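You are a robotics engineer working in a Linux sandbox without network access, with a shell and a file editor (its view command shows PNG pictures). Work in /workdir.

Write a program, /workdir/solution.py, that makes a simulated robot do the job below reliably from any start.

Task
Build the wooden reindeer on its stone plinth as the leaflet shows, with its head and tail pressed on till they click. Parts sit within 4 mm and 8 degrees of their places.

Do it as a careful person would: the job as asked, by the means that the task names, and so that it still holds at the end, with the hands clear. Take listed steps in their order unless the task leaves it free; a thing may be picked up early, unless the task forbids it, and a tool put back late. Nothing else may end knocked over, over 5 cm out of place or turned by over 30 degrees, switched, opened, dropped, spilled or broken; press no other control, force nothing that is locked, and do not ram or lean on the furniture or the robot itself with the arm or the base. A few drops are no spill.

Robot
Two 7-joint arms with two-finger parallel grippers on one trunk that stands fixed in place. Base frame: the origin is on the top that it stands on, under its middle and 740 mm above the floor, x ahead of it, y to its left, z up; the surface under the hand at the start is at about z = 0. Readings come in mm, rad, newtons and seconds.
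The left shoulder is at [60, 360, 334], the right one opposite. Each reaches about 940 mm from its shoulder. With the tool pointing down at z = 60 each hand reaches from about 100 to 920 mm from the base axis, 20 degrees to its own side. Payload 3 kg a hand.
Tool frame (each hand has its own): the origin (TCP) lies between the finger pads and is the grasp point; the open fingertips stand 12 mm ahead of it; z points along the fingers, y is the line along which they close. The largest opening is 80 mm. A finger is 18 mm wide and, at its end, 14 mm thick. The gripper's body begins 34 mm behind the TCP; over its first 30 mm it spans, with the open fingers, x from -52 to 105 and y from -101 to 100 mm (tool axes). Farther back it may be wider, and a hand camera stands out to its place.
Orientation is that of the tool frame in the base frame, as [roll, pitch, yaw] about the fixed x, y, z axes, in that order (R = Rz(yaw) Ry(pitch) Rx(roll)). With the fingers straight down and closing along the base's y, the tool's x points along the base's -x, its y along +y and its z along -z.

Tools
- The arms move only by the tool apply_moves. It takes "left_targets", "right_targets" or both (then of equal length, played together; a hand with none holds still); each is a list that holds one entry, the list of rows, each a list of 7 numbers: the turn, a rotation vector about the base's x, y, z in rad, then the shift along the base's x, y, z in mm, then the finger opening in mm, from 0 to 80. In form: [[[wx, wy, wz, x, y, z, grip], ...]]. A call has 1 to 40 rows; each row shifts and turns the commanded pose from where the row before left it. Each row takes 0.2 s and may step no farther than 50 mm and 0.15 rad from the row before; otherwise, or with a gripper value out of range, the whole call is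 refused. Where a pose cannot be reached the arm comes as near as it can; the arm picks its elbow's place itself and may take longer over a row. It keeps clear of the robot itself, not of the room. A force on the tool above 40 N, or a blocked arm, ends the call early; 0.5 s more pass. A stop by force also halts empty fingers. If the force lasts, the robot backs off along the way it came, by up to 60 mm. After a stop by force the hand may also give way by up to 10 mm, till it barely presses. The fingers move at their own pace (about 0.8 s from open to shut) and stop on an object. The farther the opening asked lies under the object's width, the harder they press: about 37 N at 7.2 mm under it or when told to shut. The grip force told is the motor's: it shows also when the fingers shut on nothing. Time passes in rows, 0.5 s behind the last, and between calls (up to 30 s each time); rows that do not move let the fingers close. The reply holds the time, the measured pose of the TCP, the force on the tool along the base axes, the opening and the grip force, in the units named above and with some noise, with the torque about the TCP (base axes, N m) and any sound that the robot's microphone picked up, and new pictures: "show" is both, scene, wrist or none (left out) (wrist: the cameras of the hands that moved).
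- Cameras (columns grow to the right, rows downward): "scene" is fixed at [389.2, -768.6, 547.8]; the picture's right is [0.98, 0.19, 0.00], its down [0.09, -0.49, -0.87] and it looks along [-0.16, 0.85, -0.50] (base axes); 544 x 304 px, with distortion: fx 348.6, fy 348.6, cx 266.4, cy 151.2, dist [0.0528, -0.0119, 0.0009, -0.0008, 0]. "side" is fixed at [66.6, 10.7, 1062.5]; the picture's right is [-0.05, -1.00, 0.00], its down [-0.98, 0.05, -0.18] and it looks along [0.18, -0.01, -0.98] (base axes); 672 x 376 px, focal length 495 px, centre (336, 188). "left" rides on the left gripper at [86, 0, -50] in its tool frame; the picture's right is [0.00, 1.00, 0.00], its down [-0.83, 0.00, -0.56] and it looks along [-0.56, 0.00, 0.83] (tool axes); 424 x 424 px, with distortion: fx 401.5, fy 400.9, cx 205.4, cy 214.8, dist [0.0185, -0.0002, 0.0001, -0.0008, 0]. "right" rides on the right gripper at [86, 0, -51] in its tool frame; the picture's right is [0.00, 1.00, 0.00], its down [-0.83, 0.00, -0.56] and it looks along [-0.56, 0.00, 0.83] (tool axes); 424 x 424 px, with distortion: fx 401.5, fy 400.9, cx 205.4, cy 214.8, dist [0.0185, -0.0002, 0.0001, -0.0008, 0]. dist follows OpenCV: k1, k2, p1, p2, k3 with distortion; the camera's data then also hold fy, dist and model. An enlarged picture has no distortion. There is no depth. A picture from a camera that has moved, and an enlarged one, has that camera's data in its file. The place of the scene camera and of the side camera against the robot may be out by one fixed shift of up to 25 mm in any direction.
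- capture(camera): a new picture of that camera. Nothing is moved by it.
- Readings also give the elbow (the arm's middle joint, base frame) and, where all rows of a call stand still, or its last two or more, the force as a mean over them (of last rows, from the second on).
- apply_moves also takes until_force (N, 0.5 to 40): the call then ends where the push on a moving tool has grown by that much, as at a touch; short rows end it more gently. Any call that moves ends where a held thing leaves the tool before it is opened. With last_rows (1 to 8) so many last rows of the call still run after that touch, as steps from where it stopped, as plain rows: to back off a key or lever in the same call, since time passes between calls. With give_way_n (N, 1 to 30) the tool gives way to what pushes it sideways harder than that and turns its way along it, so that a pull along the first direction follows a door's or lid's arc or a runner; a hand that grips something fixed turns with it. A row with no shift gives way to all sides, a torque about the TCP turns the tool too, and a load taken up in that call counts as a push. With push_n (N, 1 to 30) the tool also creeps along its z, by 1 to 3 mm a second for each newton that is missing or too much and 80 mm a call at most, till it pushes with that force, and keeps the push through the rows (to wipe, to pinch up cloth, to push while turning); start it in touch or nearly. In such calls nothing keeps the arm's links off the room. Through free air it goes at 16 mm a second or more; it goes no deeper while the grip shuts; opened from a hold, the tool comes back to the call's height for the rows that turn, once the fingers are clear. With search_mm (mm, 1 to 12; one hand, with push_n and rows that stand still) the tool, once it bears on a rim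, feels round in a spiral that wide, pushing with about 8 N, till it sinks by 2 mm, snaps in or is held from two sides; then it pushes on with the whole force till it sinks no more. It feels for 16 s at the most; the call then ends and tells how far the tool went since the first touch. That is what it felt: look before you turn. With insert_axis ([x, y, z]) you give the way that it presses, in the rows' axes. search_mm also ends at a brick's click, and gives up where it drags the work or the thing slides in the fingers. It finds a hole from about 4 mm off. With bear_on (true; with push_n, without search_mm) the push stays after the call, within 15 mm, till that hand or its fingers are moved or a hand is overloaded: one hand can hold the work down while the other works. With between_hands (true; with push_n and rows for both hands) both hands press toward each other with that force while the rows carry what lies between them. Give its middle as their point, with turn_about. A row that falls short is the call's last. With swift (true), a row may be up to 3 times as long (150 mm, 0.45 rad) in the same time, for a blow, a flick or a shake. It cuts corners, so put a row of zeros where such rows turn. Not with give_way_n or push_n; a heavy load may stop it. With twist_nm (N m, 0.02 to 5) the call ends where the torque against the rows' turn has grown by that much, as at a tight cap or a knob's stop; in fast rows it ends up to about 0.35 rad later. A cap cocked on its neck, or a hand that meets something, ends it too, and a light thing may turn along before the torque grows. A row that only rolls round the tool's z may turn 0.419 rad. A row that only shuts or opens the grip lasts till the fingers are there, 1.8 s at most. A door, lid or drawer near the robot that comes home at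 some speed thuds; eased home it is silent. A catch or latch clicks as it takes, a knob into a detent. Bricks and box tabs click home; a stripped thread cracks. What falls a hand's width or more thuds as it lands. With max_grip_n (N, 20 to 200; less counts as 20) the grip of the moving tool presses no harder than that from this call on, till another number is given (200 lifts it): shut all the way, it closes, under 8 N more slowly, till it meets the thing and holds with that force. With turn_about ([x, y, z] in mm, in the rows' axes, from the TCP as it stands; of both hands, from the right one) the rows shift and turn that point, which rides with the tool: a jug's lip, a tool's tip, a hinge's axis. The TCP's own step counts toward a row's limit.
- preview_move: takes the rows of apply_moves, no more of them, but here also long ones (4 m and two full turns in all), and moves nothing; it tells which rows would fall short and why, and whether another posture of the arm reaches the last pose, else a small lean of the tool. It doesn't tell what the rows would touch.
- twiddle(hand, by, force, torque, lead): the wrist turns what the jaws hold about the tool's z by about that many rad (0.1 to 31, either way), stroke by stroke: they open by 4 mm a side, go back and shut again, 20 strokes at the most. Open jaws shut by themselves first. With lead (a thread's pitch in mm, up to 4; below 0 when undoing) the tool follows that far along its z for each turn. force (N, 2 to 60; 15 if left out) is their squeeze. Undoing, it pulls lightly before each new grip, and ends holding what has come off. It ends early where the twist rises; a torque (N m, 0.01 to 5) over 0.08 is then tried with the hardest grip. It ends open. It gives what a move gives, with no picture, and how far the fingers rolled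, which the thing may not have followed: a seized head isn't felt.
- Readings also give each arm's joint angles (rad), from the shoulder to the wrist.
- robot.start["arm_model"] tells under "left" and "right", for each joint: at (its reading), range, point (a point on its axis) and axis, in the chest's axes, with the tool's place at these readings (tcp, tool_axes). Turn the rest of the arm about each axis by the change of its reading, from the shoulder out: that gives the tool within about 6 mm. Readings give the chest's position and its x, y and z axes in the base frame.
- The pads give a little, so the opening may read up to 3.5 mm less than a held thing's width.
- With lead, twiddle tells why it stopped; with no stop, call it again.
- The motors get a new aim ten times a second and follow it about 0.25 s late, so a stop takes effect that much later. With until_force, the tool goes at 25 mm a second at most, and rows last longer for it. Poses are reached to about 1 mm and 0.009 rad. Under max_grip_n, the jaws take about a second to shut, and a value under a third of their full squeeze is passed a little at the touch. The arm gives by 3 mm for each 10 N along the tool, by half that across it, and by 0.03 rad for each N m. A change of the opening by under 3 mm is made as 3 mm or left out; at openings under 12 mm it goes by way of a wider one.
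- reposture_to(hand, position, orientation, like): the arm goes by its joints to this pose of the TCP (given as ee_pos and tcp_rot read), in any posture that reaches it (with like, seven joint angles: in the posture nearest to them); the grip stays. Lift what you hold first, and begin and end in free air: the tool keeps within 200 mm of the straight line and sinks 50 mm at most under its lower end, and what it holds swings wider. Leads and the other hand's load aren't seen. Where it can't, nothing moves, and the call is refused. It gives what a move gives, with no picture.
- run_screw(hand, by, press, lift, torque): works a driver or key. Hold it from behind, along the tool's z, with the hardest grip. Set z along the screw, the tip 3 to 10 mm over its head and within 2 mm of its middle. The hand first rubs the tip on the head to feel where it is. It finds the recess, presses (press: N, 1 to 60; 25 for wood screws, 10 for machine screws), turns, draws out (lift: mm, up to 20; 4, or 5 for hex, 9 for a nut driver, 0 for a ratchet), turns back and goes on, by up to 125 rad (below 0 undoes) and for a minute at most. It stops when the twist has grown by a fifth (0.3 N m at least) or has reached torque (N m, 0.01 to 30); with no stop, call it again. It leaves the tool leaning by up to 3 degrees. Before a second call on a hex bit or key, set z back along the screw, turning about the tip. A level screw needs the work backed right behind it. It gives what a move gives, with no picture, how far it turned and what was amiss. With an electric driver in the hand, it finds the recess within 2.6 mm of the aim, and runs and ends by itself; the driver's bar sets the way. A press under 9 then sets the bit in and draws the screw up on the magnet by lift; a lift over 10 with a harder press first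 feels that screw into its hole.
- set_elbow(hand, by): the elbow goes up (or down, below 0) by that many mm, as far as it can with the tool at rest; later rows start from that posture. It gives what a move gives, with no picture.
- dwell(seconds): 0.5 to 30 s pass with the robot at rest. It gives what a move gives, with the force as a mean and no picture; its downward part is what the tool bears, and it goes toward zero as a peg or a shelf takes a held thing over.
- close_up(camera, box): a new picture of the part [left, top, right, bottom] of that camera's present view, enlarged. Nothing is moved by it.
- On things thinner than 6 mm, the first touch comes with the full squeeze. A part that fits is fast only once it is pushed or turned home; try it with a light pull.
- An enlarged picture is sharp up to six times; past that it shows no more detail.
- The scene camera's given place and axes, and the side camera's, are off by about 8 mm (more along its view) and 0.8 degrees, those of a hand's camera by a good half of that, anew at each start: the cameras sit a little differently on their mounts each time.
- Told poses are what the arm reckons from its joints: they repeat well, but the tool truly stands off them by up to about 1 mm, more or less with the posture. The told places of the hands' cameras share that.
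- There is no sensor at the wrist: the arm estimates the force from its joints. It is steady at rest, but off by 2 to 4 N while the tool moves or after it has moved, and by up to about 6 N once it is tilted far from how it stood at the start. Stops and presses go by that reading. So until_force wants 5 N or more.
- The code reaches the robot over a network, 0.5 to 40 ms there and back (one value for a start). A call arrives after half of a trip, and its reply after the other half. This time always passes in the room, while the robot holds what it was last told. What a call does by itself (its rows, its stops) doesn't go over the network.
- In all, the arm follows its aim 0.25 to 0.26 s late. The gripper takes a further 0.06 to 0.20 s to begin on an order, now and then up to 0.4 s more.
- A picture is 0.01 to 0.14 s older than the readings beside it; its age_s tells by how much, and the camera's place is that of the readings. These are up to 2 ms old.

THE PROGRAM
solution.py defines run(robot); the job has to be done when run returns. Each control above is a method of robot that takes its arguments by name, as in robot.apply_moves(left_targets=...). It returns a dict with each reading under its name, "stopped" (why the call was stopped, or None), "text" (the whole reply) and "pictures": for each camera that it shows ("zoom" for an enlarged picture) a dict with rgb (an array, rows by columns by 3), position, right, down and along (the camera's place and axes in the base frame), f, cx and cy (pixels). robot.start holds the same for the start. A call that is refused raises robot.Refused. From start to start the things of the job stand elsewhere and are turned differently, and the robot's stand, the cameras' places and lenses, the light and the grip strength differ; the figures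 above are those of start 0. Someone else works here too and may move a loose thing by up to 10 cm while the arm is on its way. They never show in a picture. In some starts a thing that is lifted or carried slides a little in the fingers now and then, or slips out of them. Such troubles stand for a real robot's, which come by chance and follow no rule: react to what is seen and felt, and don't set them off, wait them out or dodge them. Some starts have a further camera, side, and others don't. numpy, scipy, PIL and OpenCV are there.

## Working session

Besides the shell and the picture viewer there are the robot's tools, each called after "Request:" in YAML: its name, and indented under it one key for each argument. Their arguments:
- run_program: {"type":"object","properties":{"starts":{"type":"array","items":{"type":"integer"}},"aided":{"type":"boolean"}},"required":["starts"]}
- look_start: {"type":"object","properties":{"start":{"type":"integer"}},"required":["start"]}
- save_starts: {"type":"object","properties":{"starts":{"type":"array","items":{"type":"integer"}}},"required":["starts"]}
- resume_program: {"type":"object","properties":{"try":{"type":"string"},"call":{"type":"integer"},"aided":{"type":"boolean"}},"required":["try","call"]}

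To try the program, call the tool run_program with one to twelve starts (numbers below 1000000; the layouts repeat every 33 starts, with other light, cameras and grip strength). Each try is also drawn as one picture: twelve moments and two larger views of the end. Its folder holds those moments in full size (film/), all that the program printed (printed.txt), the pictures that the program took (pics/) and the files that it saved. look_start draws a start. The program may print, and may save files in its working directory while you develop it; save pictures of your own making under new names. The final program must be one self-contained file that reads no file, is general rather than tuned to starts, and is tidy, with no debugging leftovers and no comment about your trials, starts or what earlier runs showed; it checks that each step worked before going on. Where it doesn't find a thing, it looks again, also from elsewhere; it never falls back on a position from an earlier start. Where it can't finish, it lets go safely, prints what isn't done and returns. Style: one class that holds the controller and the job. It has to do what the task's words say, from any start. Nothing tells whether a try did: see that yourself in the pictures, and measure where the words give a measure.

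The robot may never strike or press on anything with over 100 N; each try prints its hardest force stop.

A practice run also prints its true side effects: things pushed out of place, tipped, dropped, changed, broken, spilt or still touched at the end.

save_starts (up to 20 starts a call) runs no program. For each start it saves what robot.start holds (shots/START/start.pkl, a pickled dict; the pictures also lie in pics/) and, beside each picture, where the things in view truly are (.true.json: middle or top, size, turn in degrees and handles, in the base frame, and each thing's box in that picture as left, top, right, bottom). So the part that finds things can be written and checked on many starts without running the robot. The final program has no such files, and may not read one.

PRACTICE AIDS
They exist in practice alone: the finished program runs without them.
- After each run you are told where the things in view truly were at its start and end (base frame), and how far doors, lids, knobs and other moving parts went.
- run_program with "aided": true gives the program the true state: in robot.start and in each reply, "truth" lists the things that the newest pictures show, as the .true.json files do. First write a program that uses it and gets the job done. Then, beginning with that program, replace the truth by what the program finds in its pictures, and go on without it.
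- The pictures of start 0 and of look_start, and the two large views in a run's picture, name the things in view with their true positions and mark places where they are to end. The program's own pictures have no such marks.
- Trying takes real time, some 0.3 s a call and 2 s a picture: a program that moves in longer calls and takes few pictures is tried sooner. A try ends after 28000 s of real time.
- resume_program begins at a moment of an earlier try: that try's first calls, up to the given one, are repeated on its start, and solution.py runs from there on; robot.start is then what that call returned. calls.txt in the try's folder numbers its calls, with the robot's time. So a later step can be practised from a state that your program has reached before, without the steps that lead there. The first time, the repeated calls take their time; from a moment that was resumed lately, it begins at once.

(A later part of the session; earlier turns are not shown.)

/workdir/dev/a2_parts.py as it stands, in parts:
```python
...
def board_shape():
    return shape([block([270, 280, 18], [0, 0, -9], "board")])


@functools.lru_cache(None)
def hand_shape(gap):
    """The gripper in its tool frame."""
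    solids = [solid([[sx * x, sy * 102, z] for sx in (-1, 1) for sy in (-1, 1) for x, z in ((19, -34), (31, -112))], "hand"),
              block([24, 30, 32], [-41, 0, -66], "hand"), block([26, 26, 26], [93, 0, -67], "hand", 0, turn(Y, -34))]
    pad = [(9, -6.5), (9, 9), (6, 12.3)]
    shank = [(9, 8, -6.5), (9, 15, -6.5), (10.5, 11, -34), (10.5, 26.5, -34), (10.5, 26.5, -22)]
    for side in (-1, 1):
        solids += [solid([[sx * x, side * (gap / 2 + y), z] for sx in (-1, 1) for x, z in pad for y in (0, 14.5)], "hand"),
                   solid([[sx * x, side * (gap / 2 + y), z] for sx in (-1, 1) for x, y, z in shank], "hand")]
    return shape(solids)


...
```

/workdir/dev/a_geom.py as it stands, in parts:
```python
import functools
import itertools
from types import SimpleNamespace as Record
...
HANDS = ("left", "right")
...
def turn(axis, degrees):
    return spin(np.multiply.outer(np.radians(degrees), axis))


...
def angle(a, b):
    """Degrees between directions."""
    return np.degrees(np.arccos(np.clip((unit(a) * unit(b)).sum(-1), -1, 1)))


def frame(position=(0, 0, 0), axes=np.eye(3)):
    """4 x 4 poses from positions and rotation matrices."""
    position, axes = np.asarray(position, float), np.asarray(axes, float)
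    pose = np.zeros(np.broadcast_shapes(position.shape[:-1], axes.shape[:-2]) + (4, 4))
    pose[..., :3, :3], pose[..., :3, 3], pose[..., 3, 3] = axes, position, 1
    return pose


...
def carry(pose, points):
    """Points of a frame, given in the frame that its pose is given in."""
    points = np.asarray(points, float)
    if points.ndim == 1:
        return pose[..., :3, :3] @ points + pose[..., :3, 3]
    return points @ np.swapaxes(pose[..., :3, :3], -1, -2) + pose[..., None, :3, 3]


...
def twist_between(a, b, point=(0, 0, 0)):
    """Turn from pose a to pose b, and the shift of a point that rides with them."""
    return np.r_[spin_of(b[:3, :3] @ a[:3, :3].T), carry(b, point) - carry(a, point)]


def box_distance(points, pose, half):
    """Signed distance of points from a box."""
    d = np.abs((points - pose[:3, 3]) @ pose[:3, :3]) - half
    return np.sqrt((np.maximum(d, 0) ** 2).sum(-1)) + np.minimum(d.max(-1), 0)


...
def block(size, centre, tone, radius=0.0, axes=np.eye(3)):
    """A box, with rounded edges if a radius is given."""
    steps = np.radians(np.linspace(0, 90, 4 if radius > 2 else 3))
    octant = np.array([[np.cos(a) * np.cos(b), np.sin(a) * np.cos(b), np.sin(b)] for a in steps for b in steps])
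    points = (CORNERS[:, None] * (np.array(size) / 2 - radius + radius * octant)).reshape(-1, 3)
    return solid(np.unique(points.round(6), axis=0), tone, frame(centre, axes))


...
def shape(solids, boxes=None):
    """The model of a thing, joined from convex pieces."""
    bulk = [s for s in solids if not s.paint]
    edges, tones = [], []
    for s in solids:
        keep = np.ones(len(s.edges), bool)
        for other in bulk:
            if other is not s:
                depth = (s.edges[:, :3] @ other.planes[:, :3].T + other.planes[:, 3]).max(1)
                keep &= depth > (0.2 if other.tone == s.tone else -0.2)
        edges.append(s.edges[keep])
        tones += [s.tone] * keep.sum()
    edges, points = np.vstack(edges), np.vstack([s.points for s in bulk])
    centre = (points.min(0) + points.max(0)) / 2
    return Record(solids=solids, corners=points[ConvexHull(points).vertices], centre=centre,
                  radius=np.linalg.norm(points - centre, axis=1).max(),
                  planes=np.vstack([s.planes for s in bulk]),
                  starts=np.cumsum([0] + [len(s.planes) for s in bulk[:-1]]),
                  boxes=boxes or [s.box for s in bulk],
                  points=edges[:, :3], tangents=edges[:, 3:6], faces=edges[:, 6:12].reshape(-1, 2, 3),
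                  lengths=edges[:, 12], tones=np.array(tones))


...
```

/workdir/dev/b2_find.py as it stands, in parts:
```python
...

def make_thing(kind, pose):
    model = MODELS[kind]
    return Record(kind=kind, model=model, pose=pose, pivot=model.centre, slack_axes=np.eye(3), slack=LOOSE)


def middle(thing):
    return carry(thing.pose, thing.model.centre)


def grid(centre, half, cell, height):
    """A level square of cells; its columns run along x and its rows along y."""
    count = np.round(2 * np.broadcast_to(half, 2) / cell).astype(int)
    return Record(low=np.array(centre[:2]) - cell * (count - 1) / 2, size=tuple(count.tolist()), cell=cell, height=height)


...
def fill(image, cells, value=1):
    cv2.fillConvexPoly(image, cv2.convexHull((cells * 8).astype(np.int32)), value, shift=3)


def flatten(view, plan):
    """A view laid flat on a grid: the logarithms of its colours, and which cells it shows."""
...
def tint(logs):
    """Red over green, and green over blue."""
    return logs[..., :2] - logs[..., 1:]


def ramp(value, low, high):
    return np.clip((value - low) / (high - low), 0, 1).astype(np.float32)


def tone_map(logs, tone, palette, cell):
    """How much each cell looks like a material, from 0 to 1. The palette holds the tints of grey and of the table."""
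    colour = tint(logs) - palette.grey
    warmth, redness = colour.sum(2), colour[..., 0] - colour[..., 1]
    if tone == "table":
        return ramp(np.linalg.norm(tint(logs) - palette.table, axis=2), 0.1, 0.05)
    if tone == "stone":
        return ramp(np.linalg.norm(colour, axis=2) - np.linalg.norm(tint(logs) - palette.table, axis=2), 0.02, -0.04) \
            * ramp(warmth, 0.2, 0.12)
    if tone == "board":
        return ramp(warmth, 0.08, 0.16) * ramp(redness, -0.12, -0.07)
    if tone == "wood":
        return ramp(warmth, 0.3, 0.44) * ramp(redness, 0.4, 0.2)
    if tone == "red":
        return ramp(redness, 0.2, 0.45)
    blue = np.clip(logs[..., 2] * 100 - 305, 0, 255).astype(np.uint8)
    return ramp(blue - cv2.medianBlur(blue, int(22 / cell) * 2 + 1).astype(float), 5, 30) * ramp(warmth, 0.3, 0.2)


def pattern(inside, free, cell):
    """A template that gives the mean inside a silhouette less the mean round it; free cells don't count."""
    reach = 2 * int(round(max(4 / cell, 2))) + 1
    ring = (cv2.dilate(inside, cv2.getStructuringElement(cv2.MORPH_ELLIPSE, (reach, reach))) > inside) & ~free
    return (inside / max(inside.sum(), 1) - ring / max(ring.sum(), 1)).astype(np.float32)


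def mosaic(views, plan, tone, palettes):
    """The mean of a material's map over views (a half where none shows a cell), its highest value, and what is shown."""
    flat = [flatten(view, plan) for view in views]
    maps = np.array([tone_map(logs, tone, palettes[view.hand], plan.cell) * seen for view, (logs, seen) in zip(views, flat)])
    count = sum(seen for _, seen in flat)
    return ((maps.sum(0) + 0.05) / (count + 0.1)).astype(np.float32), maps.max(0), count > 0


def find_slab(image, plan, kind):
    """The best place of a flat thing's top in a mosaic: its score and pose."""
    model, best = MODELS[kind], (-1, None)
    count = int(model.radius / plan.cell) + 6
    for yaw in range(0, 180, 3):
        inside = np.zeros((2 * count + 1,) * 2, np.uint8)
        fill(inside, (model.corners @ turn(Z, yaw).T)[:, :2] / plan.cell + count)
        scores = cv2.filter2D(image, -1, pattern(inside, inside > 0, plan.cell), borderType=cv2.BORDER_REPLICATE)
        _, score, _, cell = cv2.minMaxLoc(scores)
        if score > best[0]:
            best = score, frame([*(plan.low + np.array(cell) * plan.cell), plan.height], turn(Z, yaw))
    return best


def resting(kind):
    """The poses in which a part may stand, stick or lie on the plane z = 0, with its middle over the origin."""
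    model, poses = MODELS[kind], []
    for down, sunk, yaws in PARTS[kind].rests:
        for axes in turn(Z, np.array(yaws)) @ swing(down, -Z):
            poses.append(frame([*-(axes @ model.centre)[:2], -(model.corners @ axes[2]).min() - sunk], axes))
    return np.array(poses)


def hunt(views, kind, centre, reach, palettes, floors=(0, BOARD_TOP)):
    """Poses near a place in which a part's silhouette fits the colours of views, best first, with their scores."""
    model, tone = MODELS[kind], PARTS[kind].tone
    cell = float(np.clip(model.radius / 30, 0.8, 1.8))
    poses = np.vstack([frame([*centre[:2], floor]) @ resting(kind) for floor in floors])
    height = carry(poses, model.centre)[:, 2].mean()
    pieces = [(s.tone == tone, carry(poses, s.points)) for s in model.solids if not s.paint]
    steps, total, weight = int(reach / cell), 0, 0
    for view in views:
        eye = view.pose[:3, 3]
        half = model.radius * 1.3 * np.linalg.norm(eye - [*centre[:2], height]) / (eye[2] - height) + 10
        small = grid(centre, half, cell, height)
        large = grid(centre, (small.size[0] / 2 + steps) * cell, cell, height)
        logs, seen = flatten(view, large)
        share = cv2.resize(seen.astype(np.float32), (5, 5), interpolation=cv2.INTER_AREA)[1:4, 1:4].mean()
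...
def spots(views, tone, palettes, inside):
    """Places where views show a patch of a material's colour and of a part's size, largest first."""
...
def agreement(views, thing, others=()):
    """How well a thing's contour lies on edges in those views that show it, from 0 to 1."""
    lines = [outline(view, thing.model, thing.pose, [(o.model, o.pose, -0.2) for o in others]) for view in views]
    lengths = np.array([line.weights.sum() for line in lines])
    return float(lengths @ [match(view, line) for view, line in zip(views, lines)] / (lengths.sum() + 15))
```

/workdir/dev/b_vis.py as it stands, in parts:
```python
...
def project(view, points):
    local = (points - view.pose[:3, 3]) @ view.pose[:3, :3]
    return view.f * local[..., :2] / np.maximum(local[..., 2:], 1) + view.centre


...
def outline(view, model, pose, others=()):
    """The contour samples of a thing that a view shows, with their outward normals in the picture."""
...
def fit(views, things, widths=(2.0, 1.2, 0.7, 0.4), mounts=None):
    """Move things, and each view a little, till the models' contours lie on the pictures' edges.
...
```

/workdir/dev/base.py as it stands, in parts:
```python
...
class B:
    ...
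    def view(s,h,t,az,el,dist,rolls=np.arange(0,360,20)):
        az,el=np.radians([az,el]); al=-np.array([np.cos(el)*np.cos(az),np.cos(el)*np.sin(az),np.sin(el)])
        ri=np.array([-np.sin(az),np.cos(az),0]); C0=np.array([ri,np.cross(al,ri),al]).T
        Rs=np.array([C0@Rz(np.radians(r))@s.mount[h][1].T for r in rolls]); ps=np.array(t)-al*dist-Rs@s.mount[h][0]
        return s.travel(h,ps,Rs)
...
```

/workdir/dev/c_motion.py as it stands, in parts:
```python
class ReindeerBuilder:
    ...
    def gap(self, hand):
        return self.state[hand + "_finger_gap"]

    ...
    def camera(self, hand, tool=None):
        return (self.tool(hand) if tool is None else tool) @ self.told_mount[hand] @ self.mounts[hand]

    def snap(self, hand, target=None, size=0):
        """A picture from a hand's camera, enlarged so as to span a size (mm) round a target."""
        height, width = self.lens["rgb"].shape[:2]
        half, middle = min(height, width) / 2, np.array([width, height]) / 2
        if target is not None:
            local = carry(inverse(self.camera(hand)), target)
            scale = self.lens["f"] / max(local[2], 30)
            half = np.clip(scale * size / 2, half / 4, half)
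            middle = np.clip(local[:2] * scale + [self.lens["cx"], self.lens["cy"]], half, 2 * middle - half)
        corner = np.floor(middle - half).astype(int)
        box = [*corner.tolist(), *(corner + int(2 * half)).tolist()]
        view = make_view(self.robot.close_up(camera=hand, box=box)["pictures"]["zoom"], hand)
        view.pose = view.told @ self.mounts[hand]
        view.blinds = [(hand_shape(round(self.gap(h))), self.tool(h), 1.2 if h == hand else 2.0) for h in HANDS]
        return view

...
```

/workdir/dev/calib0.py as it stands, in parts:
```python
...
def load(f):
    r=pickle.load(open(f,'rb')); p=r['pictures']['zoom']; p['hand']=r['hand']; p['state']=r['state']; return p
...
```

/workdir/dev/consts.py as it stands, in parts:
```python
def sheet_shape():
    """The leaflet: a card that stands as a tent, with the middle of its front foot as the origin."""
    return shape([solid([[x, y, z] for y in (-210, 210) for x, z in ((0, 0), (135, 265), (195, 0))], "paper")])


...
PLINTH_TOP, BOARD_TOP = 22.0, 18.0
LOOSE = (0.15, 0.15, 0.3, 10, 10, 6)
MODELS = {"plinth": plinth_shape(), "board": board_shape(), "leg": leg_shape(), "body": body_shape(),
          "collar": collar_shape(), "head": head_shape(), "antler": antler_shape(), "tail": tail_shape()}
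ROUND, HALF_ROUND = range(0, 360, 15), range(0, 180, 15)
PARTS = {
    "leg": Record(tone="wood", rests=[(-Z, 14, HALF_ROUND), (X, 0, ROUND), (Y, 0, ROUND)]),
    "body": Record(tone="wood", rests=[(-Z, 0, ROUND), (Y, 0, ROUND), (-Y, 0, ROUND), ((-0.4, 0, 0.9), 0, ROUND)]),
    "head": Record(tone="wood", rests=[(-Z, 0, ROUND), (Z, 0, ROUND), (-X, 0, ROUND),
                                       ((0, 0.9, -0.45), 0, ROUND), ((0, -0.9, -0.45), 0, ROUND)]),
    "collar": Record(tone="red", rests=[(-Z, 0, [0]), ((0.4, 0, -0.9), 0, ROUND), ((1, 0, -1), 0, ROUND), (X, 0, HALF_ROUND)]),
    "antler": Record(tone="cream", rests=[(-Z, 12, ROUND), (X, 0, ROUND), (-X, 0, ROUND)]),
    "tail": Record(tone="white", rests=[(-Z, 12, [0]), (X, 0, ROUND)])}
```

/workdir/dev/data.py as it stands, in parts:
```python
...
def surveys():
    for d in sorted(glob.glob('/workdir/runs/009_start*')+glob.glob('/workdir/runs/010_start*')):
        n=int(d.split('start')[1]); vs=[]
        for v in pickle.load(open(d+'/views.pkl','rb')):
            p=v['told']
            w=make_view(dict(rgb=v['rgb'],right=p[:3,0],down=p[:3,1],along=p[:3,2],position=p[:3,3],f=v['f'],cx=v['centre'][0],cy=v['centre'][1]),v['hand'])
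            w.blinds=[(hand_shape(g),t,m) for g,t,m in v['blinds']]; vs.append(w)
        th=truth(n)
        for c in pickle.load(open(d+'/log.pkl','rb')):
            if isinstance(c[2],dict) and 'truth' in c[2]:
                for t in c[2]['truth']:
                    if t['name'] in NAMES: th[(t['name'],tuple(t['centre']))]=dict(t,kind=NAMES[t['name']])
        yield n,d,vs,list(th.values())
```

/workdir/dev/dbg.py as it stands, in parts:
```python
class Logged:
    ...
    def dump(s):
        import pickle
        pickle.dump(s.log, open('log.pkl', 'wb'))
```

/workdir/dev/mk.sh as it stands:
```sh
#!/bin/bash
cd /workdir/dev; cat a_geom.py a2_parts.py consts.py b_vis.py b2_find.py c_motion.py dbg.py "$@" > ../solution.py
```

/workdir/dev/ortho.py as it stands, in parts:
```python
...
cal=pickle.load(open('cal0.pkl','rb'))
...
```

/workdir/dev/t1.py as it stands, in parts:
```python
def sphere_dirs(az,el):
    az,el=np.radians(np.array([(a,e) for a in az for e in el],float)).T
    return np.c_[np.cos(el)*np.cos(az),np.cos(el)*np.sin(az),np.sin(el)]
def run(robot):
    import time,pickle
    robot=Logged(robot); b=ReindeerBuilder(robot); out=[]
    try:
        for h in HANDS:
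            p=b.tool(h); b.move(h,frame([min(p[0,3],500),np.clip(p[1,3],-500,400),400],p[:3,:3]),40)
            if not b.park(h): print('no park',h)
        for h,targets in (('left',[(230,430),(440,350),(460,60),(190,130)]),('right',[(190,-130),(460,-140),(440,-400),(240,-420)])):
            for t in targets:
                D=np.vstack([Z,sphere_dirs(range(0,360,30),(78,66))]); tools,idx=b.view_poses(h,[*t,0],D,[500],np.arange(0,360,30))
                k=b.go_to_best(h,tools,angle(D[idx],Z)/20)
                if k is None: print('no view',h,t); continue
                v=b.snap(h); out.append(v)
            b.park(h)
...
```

View /tmp/m.png

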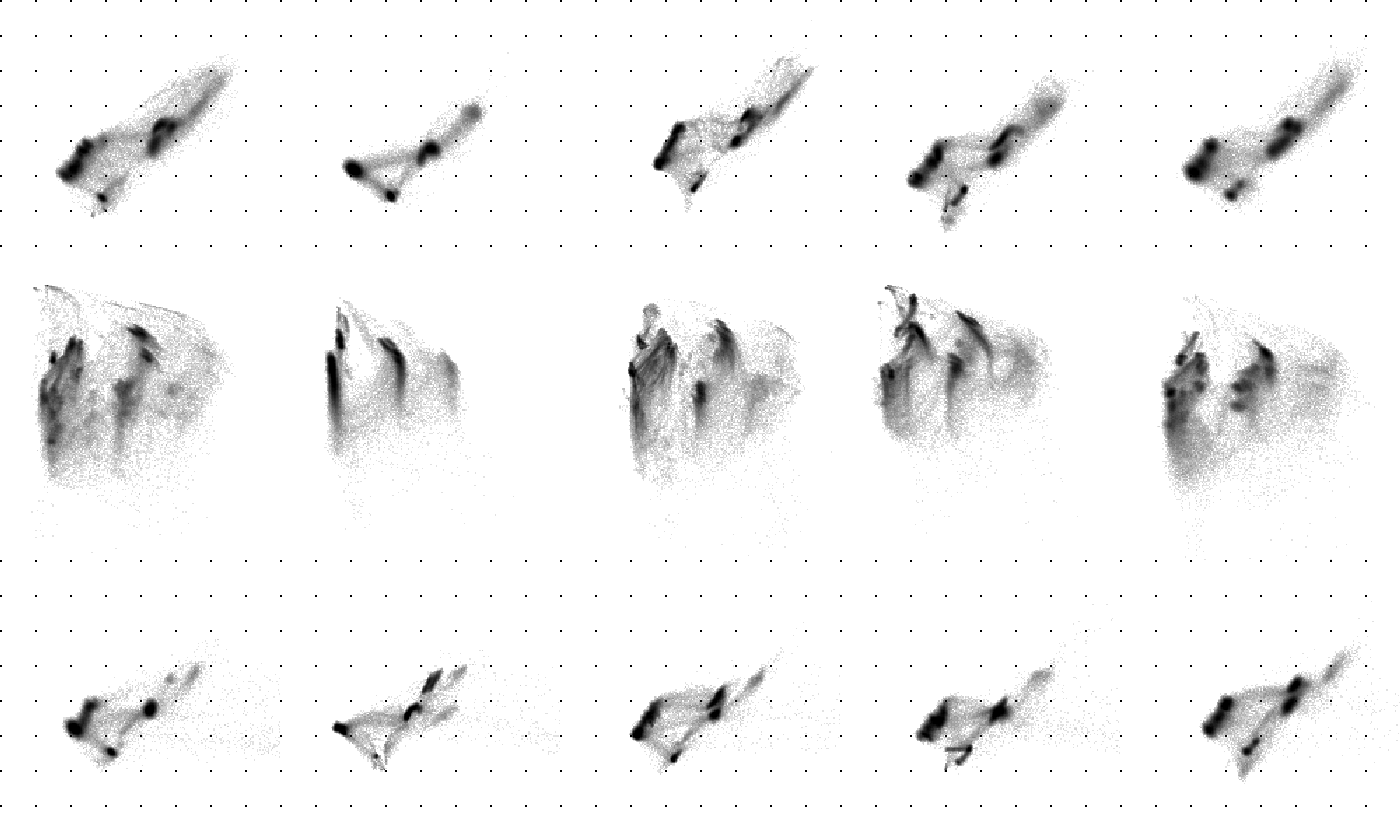

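```bash
cd /workdir; python3 - <<'E'
p='/workdir/dev/b2_find.py'; s=open(p).read()
a=s.index('def tone_map'); b=s.index('def pattern')
s=s[:a]+'''def table_tint(views):
    """The tint that one camera gives the table, whose green fills most of its views."""
    flat = [flatten(view, grid((330, 0), (280, 600), 5, 0)) for view in views]
    tints = np.vstack([tint(logs)[seen] for logs, seen in flat])
    blush = tints @ BLUSH
    return np.median(tints[blush < np.percentile(blush, 12) + 0.04], 0)


def usual(image, span):
    """The median of an image's values (0 to 2.5) round each cell."""
    return cv2.medianBlur(np.clip(image * 100, 0, 255).astype(np.uint8), int(span / 2) * 2 + 1) / 100


def tone_map(logs, tone, table, cell):
    """How much each cell looks like a material, from 0 to 1, judged against the table's tint and the cells nearby."""
    colour = tint(logs) - table
    warmth, blush = colour.sum(2), colour @ BLUSH
    green = ramp(blush, 0.085, 0.045)
    if tone == "stone":
        return (1 - green) * ramp(warmth, 0.45, 0.12)
    if tone == "board":
        return (1 - green) * ramp(warmth, -0.05, 0.15)
    if tone == "open":
        return np.maximum(green, ramp(warmth, 0.12, 0.2))
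    if tone == "table":
        return green
    if tone == "red":
        return ramp(blush, 0.32, 0.48)
    warmer = warmth - np.clip(usual(warmth + 0.27 * green, 110 / cell), 0.17, 0.45)
    if tone == "wood":
        return ramp(warmer, 0.05, 0.17) * ramp(blush, 0.48, 0.32)
    blue = logs[..., 2] - 3.05
    return ramp(blue - usual(blue, 44 / cell), 0.04, 0.26) * ramp(warmer, 0.05, -0.05) * ramp(blush, 0.02, 0.07)


'''+s[b:]
a=s.index('def find_slab'); b=s.index('def resting')
s=s[:a]+'''def find_slab(image, plan, kind, yaws=range(0, 180, 3)):
    """The best place of a thing's footprint in a mosaic: its score and pose. That place is wiped out."""
    model, best = MODELS[kind], (-2, None)
    count = int(np.linalg.norm(model.corners[:, :2], axis=1).max() / plan.cell) + 6
    for yaw in yaws:
        inside = np.zeros((2 * count + 1,) * 2, np.uint8)
        fill(inside, (model.corners @ turn(Z, yaw).T)[:, :2] / plan.cell + count)
        scores = cv2.filter2D(image, -1, pattern(inside, inside > 0, plan.cell), borderType=cv2.BORDER_REPLICATE)
        _, score, _, cell = cv2.minMaxLoc(scores)
        if score > best[0]:
            best = score, frame([*(plan.low + np.array(cell) * plan.cell), plan.height], turn(Z, yaw))
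    fill(image, (carry(best[1], model.corners)[:, :2] - plan.low) / plan.cell, 0.3)
    return best


def find_plinth(views, tints):
    """The plinth, as the best of a few stone-coloured patches, or None."""
    plan = grid((370, 0), (380, 700), 4, PLINTH_TOP)
    image, found = mosaic(views, plan, "stone", tints)[0], []
    for _ in range(4):
        score, pose = find_slab(image, plan, "plinth")
        thing = make_thing("plinth", pose, LEVEL)
        rated = [agreement([view], fitted([view], thing, (6, 4, 2.5, 1.5, 1))) for view in views if shows(view, middle(thing))]
        found.append((score + max(rated, default=0), thing))
    score, thing = max(found, key=lambda pair: pair[0])
    return thing if score > 0.9 else None


def find_room(views, tints):
    """Where the table's free top ends ahead, to the left and to the right, and the pose of the leaflet."""
    plan = grid((400, 0), (500, 900), 4, 0)
    green = cv2.morphologyEx((mosaic(views, plan, "table", tints)[1] > 0.5).astype(np.uint8), cv2.MORPH_OPEN, np.ones((5, 5)))
    xs, ys = (plan.low[k] + plan.cell * np.flatnonzero(green.sum(k) > 12) for k in (0, 1))
    closed = 1 - mosaic(views, plan, "open", tints)[1]
    closed[:, :int((380 - plan.low[0]) / plan.cell)] = 0
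    closed[:, int((xs[-1] - plan.low[0]) / plan.cell):] = 0.7
    return Record(far=xs[-1], left=ys[-1], right=ys[0], sheet=find_slab(closed, plan, "sheet", range(-6, 7, 2))[1])


'''+s[b:]
s=s.replace('palettes','tints')
s=s.replace('''def make_thing(kind, pose):
    model = MODELS[kind]
    return Record(kind=kind, model=model, pose=pose, pivot=model.centre, slack_axes=np.eye(3), slack=LOOSE)
''','''def make_thing(kind, pose, slack=LOOSE):
    model = MODELS[kind]
    return Record(kind=kind, model=model, pose=pose, pivot=model.centre, slack_axes=np.eye(3), slack=slack)


def fitted(views, thing, widths):
    """A copy of a thing, fitted to views that stay as they are."""
    thing = copy.copy(thing)
    fit([copy.copy(view) for view in views], [thing], widths)
    return thing


def shows(view, point, border=20):
    pixel = project(view, point)
    return bool(((pixel > border) & (pixel < np.array(view.rgb.shape[1::-1]) - border)).all())
''')
open(p,'w').write(s)
p='/workdir/dev/consts.py'; s=open(p).read()
s=s.replace('LOOSE = (0.15, 0.15, 0.3, 10, 10, 6)\n','LOOSE, LEVEL = (0.15, 0.15, 0.3, 10, 10, 6), (0.01, 0.01, 0.1, 15, 15, 8)\nBLUSH = np.array([0.83, -0.55])\n').replace('"board": board_shape(),','"board": board_shape(), "sheet": sheet_shape(),').replace('(135, 265), (195, 0)','(90, 265), (135, 265), (195, 0)')
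open(p,'w').write(s)
p='/workdir/dev/a_geom.py'; s=open(p).read()
s=s.replace('import functools\n','import copy\nimport functools\n')
open(p,'w').write(s)
E
./dev/mk.sh t1.py
cat > /tmp/d1.py <<'E'
import sys,time; sys.path.insert(0,'/workdir/dev')
from data import *
out=[]
for n,d,vs,th in surveys():
    t0=time.time()
    tints={h:table_tint([v for v in vs if v.hand==h]) for h in HANDS}
    pl=find_plinth(vs,tints); t1=time.time()
    tp=[t for t in th if t['kind']=='plinth'][0]
    if pl is None: print(n,'NO PLINTH'); continue
    p=pl.pose
    print(n,p[:2,3]-tp['centre'][:2],end=' ')
    plan=grid((370,0),(380,750),4,18); im=mosaic(vs,plan,'board',tints)[0]; bs=[]
    for k in range(2):
        sc,p=find_slab(im,plan,'board'); e=min(np.linalg.norm(p[:2,3]-t['centre'][:2]) for t in th if t['kind']=='board'); bs.append(make_thing('board',p,(0.002,0.002,0.1,15,15,0.3)))
        print('%.2f %d'%(sc,e),end=' ')
    mounts={h:np.eye(4) for h in HANDS}; pl.slack=(0.002,0.002,0.1,15,15,0.3)
    fit(vs,[pl]+bs,(8,6,4,3,2,1.3,0.8),mounts)
    r=find_room(vs,tints); ls=[t for f in glob.glob(f'/workdir/shots/{n%33}/pics/*.true.json') for t in json.load(open(f))['things'] if 'leaflet' in t['name']][0]
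    print('| cal',(pl.pose[:2,3]-tp['centre'][:2]).round(1),'%.2f'%agreement(vs,pl),'| room',r.far,r.left,r.right,(r.sheet[:2,3]+[96,0]-ls['centre'][:2]).round(),'%.1f %.1f'%(t1-t0,time.time()-t1))
    out.append((n,[v.pose for v in vs],tints,pl.pose,[b.pose for b in bs],vars(r)))
pickle.dump(out,open('/tmp/cal.pkl','wb'))
E
python3 /tmp/d1.py
```

```text
34 [-8. -3.] 0.88 8 0.74 7 | cal [1. 0.] 0.58 | room 718.0 606.0 -586.0 [-141.  543.] 1.0 0.7
35 [ 1. -1.] 0.84 3 0.77 5 | cal [-0.1  0.5] 0.85 | room 718.0 566.0 -638.0 [-147.  541.] 0.9 0.7
36 [ 8. -9.] 0.72 14 0.70 11 | cal [ 0.  -1.3] 0.83 | room 718.0 566.0 -638.0 [-145.  570.] 0.8 0.7
37 [-3. -4.] 0.75 4 0.73 3 | cal [-0.1 -0.1] 0.77 | room 718.0 566.0 -634.0 [-146.  532.] 0.9 0.7
38 [-4. -2.] 0.86 6 0.81 4 | cal [-1.   0.5] 0.65 | room 718.0 666.0 -534.0 [1. 1.] 0.9 0.7
41 [-4.  5.] 0.74 6 0.63 4 | cal [-1.2  1.2] 0.68 | room 718.0 762.0 -434.0 [ 0. -7.] 0.9 0.7
43 [-3.  6.] 0.93 8 0.82 1 | cal [ 2.1 -0.7] 0.00 | room 718.0 562.0 -638.0 [-143.  567.] 0.9 0.6
46 [3. 1.] 0.84 2 0.69 3 | cal [1.7 0.2] 0.61 | room 722.0 674.0 -534.0 [8. 3.] 0.9 0.7
48 [-6.  5.] 0.82 4 0.81 3 | cal [0.6 0.4] 0.90 | room 718.0 566.0 -638.0 [-140.  523.] 1.0 0.8
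51 [ 2. -3.] 0.86 3 0.66 1 | cal [ 0.6 -1.5] 0.89 | room 718.0 610.0 -586.0 [-1. -1.] 1.0 0.7
52 [-4.  7.] 0.78 8 0.68 1 | cal [ 0.7 -0.9] 0.84 | room 718.0 762.0 -434.0 [-1. -4.] 0.9 0.7
53 [2. 2.] 0.84 3 0.77 2 | cal [ 1.  -0.1] 0.87 | room 718.0 566.0 -638.0 [-146.  546.] 0.9 0.8
10 [-3. -2.] 0.91 4 0.87 5 | cal [0.7 0.2] 0.86 | room 718.0 562.0 -634.0 [-3. -1.] 0.9 0.7
12 [4. 6.] 0.74 5 0.66 15 | cal [-0.6 -2.6] 0.77 | room 718.0 562.0 -634.0 [-143.  523.] 0.9 0.7
24 [ 0. -4.] 0.91 1 0.77 9 | cal [-0.3 -1. ] 0.87 | room 718.0 662.0 -534.0 [-1. -5.] 0.9 0.7
26 [-3.  6.] 0.83 8 0.77 3 | cal [0.1 0.3] 0.82 | room 718.0 614.0 -586.0 [-146.  596.] 0.9 0.8
28 [2. 8.] 0.73 9 0.68 17 | cal [-0.4  0.1] 0.84 | room 718.0 614.0 -586.0 [-141.  525.] 1.0 0.8
30 [-5.  2.] 0.78 7 0.71 1 | cal [0.2 0.1] 0.65 | room 718.0 662.0 -534.0 [-117.  571.] 0.9 0.7
31 [-3.  2.] 0.82 1 0.74 3 | cal [0.1 1.3] 0.83 | room 718.0 666.0 -534.0 [-1.  0.] 0.9 0.7
7 [-1. -5.] 0.90 6 0.81 4 | cal [ 0.1 -0.6] 0.88 | room 718.0 562.0 -634.0 [-143.  575.] 0.9 0.7
```

```bash
cd /workdir; python3 - <<'E'
p='/workdir/dev/b2_find.py'; s=open(p).read()
s=s.replace('''    closed[:, :int((380 - plan.low[0]) / plan.cell)] = 0
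    closed[:, int((xs[-1] - plan.low[0]) / plan.cell):] = 0.7
''','''    rows, columns = np.indices(closed.shape) * plan.cell + plan.low[::-1, None, None]
    closed[(columns < 300) | (columns > xs[-1]) | (rows > ys[-1]) | (rows < ys[0])] = 0.45
''')
open(p,'w').write(s)
E
./dev/mk.sh t1.py; python3 /tmp/d1.py | sed 's/.*| cal//' | tr '\n' ' '; python3 - <<'E'
import sys; sys.path.insert(0,'/workdir/dev')
from data import *
for c in pickle.load(open('/tmp/cal.pkl','rb')):
    if c[0]==43: print(c[3])
E
grep -n "def draw" -A14 dev/shapefit.py
```

```text
 [1. 0.] 0.58 | room 718.0 606.0 -586.0 [-1. -5.] 1.0 0.9  [-0.1  0.5] 0.85 | room 718.0 566.0 -638.0 [-3. -7.] 1.0 0.7  [ 0.  -1.3] 0.83 | room 718.0 566.0 -638.0 [-1. -2.] 0.9 0.7  [-0.1 -0.1] 0.77 | room 718.0 566.0 -634.0 [-2. -4.] 0.9 0.7  [-1.   0.5] 0.65 | room 718.0 666.0 -534.0 [1. 1.] 0.9 0.7  [-1.2  1.2] 0.68 | room 718.0 762.0 -434.0 [ 0. -7.] 0.9 0.7  [ 2.1 -0.7] 0.00 | room 718.0 562.0 -638.0 [ 1. -5.] 0.9 0.7  [1.7 0.2] 0.61 | room 722.0 674.0 -534.0 [8. 3.] 1.0 0.8  [0.6 0.4] 0.90 | room 718.0 566.0 -638.0 [ 0. -1.] 1.0 0.8  [ 0.6 -1.5] 0.89 | room 718.0 610.0 -586.0 [-1. -1.] 0.9 0.7  [ 0.7 -0.9] 0.84 | room 718.0 762.0 -434.0 [  3. -12.] 0.9 0.8  [ 1.  -0.1] 0.87 | room 718.0 566.0 -638.0 [-2. -2.] 0.9 0.7  [0.7 0.2] 0.86 | room 718.0 562.0 -634.0 [ 1. -1.] 0.9 0.7  [-0.6 -2.6] 0.77 | room 718.0 562.0 -634.0 [ 1. -5.] 0.9 0.7  [-0.3 -1. ] 0.87 | room 718.0 662.0 -534.0 [-1. -5.] 0.9 0.8  [0.1 0.3] 0.82 | room 718.0 614.0 -586.0 [-2. -4.] 1.0 0.8  [-0.4  0.1] 0.84 | room 718.0 614.0 -586.0 [ 3. -3.] 1.0 0.7  [0.2 0.1] 0.65 | room 718.0 662.0 -534.0 [-13.   7.] 0.8 0.6  [0.1 1.3] 0.83 | room 718.0 666.0 -534.0 [-1.  0.] 0.9 0.7  [ 0.1 -0.6] 0.88 | room 718.0 562.0 -634.0 [ 1. -5.] 0.8 0.7 [[  0.94  -0.33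  -0.   389.15]
 [  0.33   0.94  -0.   -60.65]
 [  0.     0.     1.    22.2 ]
 [  0.     0.     0.     1.  ]]
11:def draw(view,things,s=2):
12-    im=cv2.resize(view.rgb[...,::-1],None,fx=s,fy=s,interpolation=cv2.INTER_CUBIC)
13-    for t in things:
14-        l=outline(view,t.model,t.pose,[(o.model,o.pose,-.2) for o in things if o is not t])
15-        for u in l.pixels: cv2.circle(im,tuple(np.round(((u+.5)*s-.5)*16).astype(int)),10,(255,255,0),-1,cv2.LINE_AA,4)
16-    return im
17-def T(model,pose,slack=(.1,.1,.1,3,3,3)): return Record(model=model,pose=pose,slack=slack,slack_axes=np.eye(3),pivot=model.centre)
18-def fitshape(name,groups,free,its=6,prior=0.7):
19-    p=dict(shapes0.P[name]); p0=dict(p); mk=getattr(shapes0,name)
20-    for it in range(its):
21-        m=shape(mk(p)); ms=[shape(mk({**p,k:p[k]+(0.1 if k!='es' else .01)})) for k in free]
22-        Js=[];rs=[];ws=[];nv=sum(len(g[0]) for g in groups); n=len(free)+6*len(groups)+3*nv; vi=0
23-        for gi,(views,t) in enumerate(groups):
24-            t.model=m; t.pivot=m.centre; fit(views,[t],(1.5,1,.6,.4) if it==0 else (.6,.4))
25-            for v in views:
```

```bash
cd /workdir; cat >> dev/data.py <<'E'
def draw(view,things,s=1.0,col=(255,255,0)):
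    im=cv2.resize(view.rgb[...,::-1],None,fx=s,fy=s,interpolation=cv2.INTER_CUBIC)
    for t in things:
        l=outline(view,t.model,t.pose,[(o.model,o.pose,-.2) for o in things if o is not t])
        for u in l.pixels: cv2.circle(im,tuple(np.round(((u+.5)*s-.5)*16).astype(int)),6,col,-1,cv2.LINE_AA,4)
    return im
def save(ims,cols,out='/tmp/m.png'):
    ims=list(ims); ims+=[np.zeros_like(ims[0])]*(-len(ims)%cols)
    cv2.imwrite(out,np.vstack([np.hstack(ims[k:k+cols]) for k in range(0,len(ims),cols)]))
def calibrated():
    cal={c[0]:c for c in pickle.load(open('/tmp/cal.pkl','rb'))}
    for n,d,vs,th in surveys():
        c=cal[n]
        for v,p in zip(vs,c[1]): v.pose=p
        yield n,vs,th,c[2],make_thing('plinth',c[3]),[make_thing('board',b) for b in c[4]],Record(**c[5])
E
python3 - <<'E'
import sys; sys.path.insert(0,'/workdir/dev')
from data import *
for n,vs,th,tints,pl,bs,room in calibrated():
    if n==43:
        for v in vs: print(twist_between(v.told,v.pose), len(outline(v,pl.model,pl.pose).points), agreement([v],pl))
        save([draw(v,[pl]+bs,0.8) for v in vs[2:6]],4)
E
```

```text
[-0.    0.01  0.   10.62  5.11  6.26] 0 0.0
[ 0.01  0.01  0.   11.68 -0.83  5.07] 0 0.0
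[  0.02   0.     0.     5.02 -10.41   6.12] 0 0.0
[ 0.01  0.01  0.   12.49 -1.5   5.01] 0 0.0
[-0.    0.01  0.    6.63  5.26  2.9 ] 0 0.0
[ 0.    0.    0.    5.25 -6.65  3.71] 0 0.0
[ 0.    0.    0.    5.   -7.16  3.15] 0 0.0
[ 0.    0.01  0.    7.46 -3.44  3.17] 0 0.0
```

View /tmp/m.png

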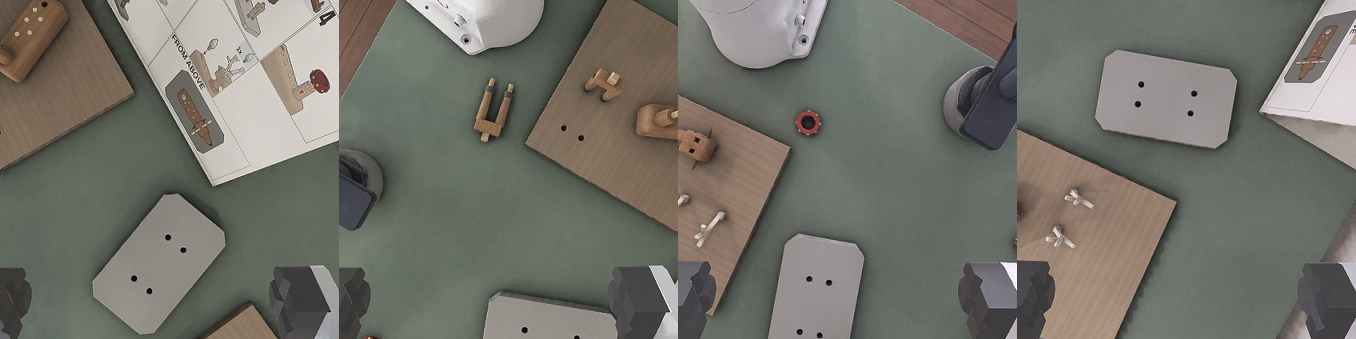

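```bash
cd /workdir; python3 - <<'E'
p='/workdir/dev/a2_parts.py'; s=open(p).read()
s=s.replace('''def hand_shape(gap):
    """The gripper in its tool frame."""''','''def hand_shape(gap, camera):
    """The gripper in its tool frame, with or without its camera."""''')
s=s.replace('''              block([24, 30, 32], [-41, 0, -66], "hand"), block([26, 26, 26], [93, 0, -67], "hand", 0, turn(Y, -34))]''','''              block([24, 30, 32], [-41, 0, -66], "hand")]
    solids += [block([26, 26, 26], [93, 0, -67], "hand", 0, turn(Y, -34))] * camera''')
open(p,'w').write(s)
p='/workdir/dev/c_motion.py'; s=open(p).read()
s=s.replace('hand_shape(round(self.gap(h)))','hand_shape(round(self.gap(h)), h != hand)')
open(p,'w').write(s)
p='/workdir/dev/data.py'; s=open(p).read()
s=s.replace("w.blinds=[(hand_shape(g),t,m) for g,t,m in v['blinds']]","w.blinds=[(hand_shape(g,m>1.5),t,m) for g,t,m in v['blinds']]")
open(p,'w').write(s)
p='/workdir/dev/b2_find.py'; s=open(p).read()
s+='''

def identify(views, kind, centre, reach, tints, others=(), tries=4):
    """The part of a kind that fits views best near a place, with a score from 0 to 1; or None."""
    tried, best = [], None
    for score, pose in hunt(views, kind, centre, reach, tints):
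        if len(tried) == tries or score < 0.22:
            break
        thing = make_thing(kind, pose)
        if any(apart(thing, other) < 0.2 * thing.model.radius for other in tried):
            continue
        tried.append(thing)
        thing = fitted([view for view in views if shows(view, middle(thing))], thing, (2.5, 1.5, 0.9, 0.6))
        thing.score = 0.7 * agreement(views, thing, others) + 0.3 * score
        if best is None or thing.score > best.score:
            best = thing
    return best


def apart(a, b):
    """How far two poses of a part differ, in mm at the part's worst corner, given its symmetries."""
    corners = a.model.corners[::8]
    return np.linalg.norm(carry(a.pose @ PARTS[a.kind].twins, corners) - carry(b.pose, corners), axis=2).max(1).min()


def find_parts(views, wanted, tints, inside, known=()):
    """The wanted parts (a list of kinds), as far as views show them in places that known things don't fill."""
    found = []
    for tone in sorted({PARTS[kind].tone for kind in wanted}):
        for place in spots(views, tone, tints, inside):
            found += [identify(views, kind, place, 26, tints, known, 2) for kind in sorted(set(wanted)) if PARTS[kind].tone == tone]
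    wanted, parts = list(wanted), []
    for thing in sorted(filter(None, found), key=lambda thing: -thing.score):
        if thing.kind in wanted and thing.score > 0.36 and not any(overlap(thing, other) for other in [*parts, *known]):
            wanted.remove(thing.kind)
            parts.append(thing)
    find_parts.all = found
    return parts


def overlap(a, b):
    """Whether two things fill much the same place."""
    return any((np.min([box_distance(carry(p.pose, p.model.skin), q.pose @ pose, half) for pose, half in q.model.boxes], 0) < 2).mean() > 0.3
               for p, q in ((a, b), (b, a)))
'''
s=s.replace('tone = MODELS[kind], PARTS[kind].tone','tone = MODELS[kind], PARTS[kind].tone').replace("pieces = [(s.tone == tone, carry","pieces = [(s.tone == tone, carry")
open(p,'w').write(s)
p='/workdir/dev/a_geom.py'; s=open(p).read()
s=s.replace('''    return Record(solids=solids,''','''    skin = edges[np.unique((edges[:, :3] // 5), axis=0, return_index=True)[1], :3]
    return Record(solids=solids, skin=skin,''')
open(p,'w').write(s)
p='/workdir/dev/consts.py'; s=open(p).read()
s=s.replace('ROUND, HALF_ROUND = range(0, 360, 15), range(0, 180, 15)\n','''ROUND, HALF_ROUND = range(0, 360, 15), range(0, 180, 15)
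SAME, SPUN = frame(axes=turn(Z, [0])), frame(axes=turn(Z, ROUND))
''')
s=s.replace('"leg": Record(tone="wood",','"leg": Record(tone="wood", twins=frame(axes=turn(Z, [0, 180])),')
for k in ('body','head'): s=s.replace('"%s": Record(tone="wood",'%k,'"%s": Record(tone="wood", twins=SAME,'%k)
s=s.replace('Record(tone="red",','Record(tone="red", twins=np.vstack([SPUN, frame(axes=turn(X, 180)) @ SPUN]),')
s=s.replace('"antler": Record(tone="cream",','"antler": Record(tone="white", twins=SAME,').replace('"tail": Record(tone="white",','"tail": Record(tone="white", twins=SPUN,')
open(p,'w').write(s)
p='/workdir/dev/a2_parts.py'; s=open(p).read()
s=s.replace('"cream"','"white"'); open(p,'w').write(s)
p='/workdir/dev/a_geom.py'; s=open(p).read()
s=s.replace('"cream"','"white"'); open(p,'w').write(s)
E
./dev/mk.sh t1.py; python3 /tmp/d1.py >/dev/null
cat > /tmp/d3.py <<'E'
import sys,time; sys.path.insert(0,'/workdir/dev')
from data import *
par=int(sys.argv[1]); only=[int(a) for a in sys.argv[2:]]
for i,(n,vs,th,tints,pl,bs,room) in enumerate(calibrated()):
    if (n not in only) if only else i%2!=par: continue
    t0=time.time()
    for v in vs: v.blinds.append((MODELS['sheet'],room.sheet,0))
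    inside=lambda p: -40<p[0]<room.far-10 and room.right<p[1]<room.left-10 and np.linalg.norm(np.abs(p)-[50,360])>85 and np.linalg.norm(p)>55
    parts=find_parts(vs,['leg','leg','body','collar','head','antler','antler','tail'],tints,inside)
    s=''
    for t in th:
        if t['kind'] in('board','plinth'): continue
        c=[p for p in parts if p.kind==t['kind']]
        if not c: s+=' %s MISSING'%t['kind']; continue
        p=min(c,key=lambda p:np.linalg.norm(middle(p)-t['centre'])); e=np.linalg.norm(middle(p)-t['centre'])
        tilt=angle(p.pose[:3,2],Z); dy=(np.degrees(np.arctan2(p.pose[1,0],p.pose[0,0]))-t['yaw']+180)%360-180
        if t['kind']=='leg': dy=(dy+90)%180-90
        if t['kind']=='collar': tilt=min(tilt,180-tilt); t['tilt']=min(t['tilt'],180-t['tilt'])
        bad=e>4 or abs(tilt-t['tilt'])>10 or (t['tilt']<10 and t['kind'] not in('collar','tail') and abs(dy)>8)
        s+=' %s %.2f'%(t['kind'][:2],p.score)+('[e%.0f t%.0f/%d y%.0f]'%(e,tilt,t['tilt'],dy) if bad else '')
    fp=[f for f in find_parts.all if f and all(np.linalg.norm(middle(f)-t['centre'])>12 for t in th if t['kind']==f.kind)]
    f=max(fp,key=lambda f:f.score)
    print(n,s,'| n',len(find_parts.all),'fp',f.kind,'%.2f'%f.score,middle(f).round(),'%.0fs'%(time.time()-t0),flush=True)
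E
export OMP_NUM_THREADS=1 OPENBLAS_NUM_THREADS=1; python3 /tmp/d3.py 0 > /tmp/o0 2>&1 & python3 /tmp/d3.py 1 > /tmp/o1 2>&1; wait; cat /tmp/o0 /tmp/o1
```

```text
34  le 0.62 le 0.59 bo 0.67 co 0.63[e10 t88/90 y95] an 0.63 an 0.62 he 0.70 ta 0.79 | n 52 fp body 0.48 [377. 321.  16.] 18s
36  le 0.58 le 0.72 bo 0.61 co 0.71 an 0.61 an 0.60 he 0.64[e4 t1/0 y-1] ta 0.83 | n 46 fp tail 0.48 [  68. -447.   28.] 16s
38  le 0.78 le 0.69 bo 0.77 co 0.71 an 0.69 an 0.60 he 0.70 ta 0.85 | n 57 fp body 0.49 [429. 352.  23.] 18s
43  le 0.78 le 0.70 bo 0.75 co 0.69 an 0.60 an 0.63 he 0.61 ta 0.87 | n 51 fp tail 0.50 [  63. -447.   13.] 18s
48  le 0.75 le 0.69 bo 0.72 co 0.64 an 0.59 an 0.62 he 0.67 ta 0.86 | n 51 fp tail 0.49 [  62. -447.   12.] 19s
52  le 0.61 le 0.52 bo 0.78 co 0.66 an 0.60 an 0.67 he 0.64 ta 0.85 | n 51 fp tail 0.49 [ 58. 447.   4.] 16s
10  le 0.71 le 0.60 bo 0.58 co 0.64[e4 t14/0 y20] an 0.57 an 0.58 he 0.60 ta 0.84 | n 59 fp head 0.46 [150. 184.  81.] 20s
24  le 0.66 le 0.69 bo 0.59[e44 t178/0 y-179] co 0.70 an 0.63 an 0.67 he 0.67 ta 0.85 | n 50 fp body 0.59 [408. 443.  16.] 17s
28  le 0.58 le 0.66 bo 0.76 co 0.64[e2 t19/0 y-15] an 0.64 an 0.63 he 0.69 ta 0.85 | n 47 fp body 0.44 [442. 197.  60.] 16s
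31  le 0.71 le 0.64 bo 0.77 co 0.67 an 0.68 an 0.64 he 0.67 ta 0.83 | n 67 fp tail 0.47 [ 57. 448.   4.] 22s
35  le 0.64 le 0.67 bo 0.73 co 0.69 an 0.66 an 0.61 he 0.69 ta 0.84 | n 54 fp tail 0.48 [ 56. 447.   3.] 16s
37  le 0.51 le 0.65 bo 0.67 co 0.71 an 0.71 an 0.70 he 0.68 ta 0.86 | n 58 fp tail 0.57 [ 62. 446.   5.] 18s
41  le 0.60 le 0.51[e4 t2/0 y-1] bo 0.72 co 0.61[e4 t20/0 y-142] an 0.62 an 0.60 he 0.69[e5 t1/0 y-0] ta 0.86 | n 53 fp tail 0.48 [ 57. 449.   5.] 16s
46  le 0.70 le 0.68 bo 0.82 co 0.74 an 0.68 an 0.60 he 0.67 ta 0.77 | n 63 fp tail 0.51 [ 59. 449.   5.] 21s
51  le 0.66 le 0.73 bo 0.74 co 0.63[e1 t13/0 y7] an 0.63 an 0.63 he 0.62 ta 0.83 | n 54 fp leg 0.55 [ 92. 223.  24.] 20s
53  le 0.70 le 0.69 bo 0.77 co 0.67[e5 t3/0 y166] an 0.57 an 0.68 he 0.68 ta 0.86 | n 50 fp tail 0.46 [  60. -275.    4.] 18s
12  le 0.55 le 0.77 bo 0.69 co 0.48[e2 t46/0 y169] an 0.38[e62 t2/3 y-2] an 0.38 he 0.45[e4 t170/0 y-2] ta 0.49[e7 t1/0 y86] | n 54 fp tail 0.45 [  65. -267.   26.] 18s
26  le 0.61 le 0.63 bo 0.58 co 0.64 an 0.55 an 0.60 he 0.63 ta 0.86 | n 60 fp tail 0.47 [ 58. 449.   3.] 22s
30  le 0.65 le 0.68 bo 0.52[e1 t3/0 y-180] co 0.68 an 0.63 an 0.66 he 0.67 ta 0.83 | n 59 fp tail 0.50 [ 57. 448.   2.] 19s
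7  le 0.67 le 0.69 bo 0.77 co 0.66[e4 t7/0 y-52] an 0.58 an 0.58 he 0.62 ta 0.82 | n 52 fp tail 0.44 [  58. -275.    3.] 18s
```

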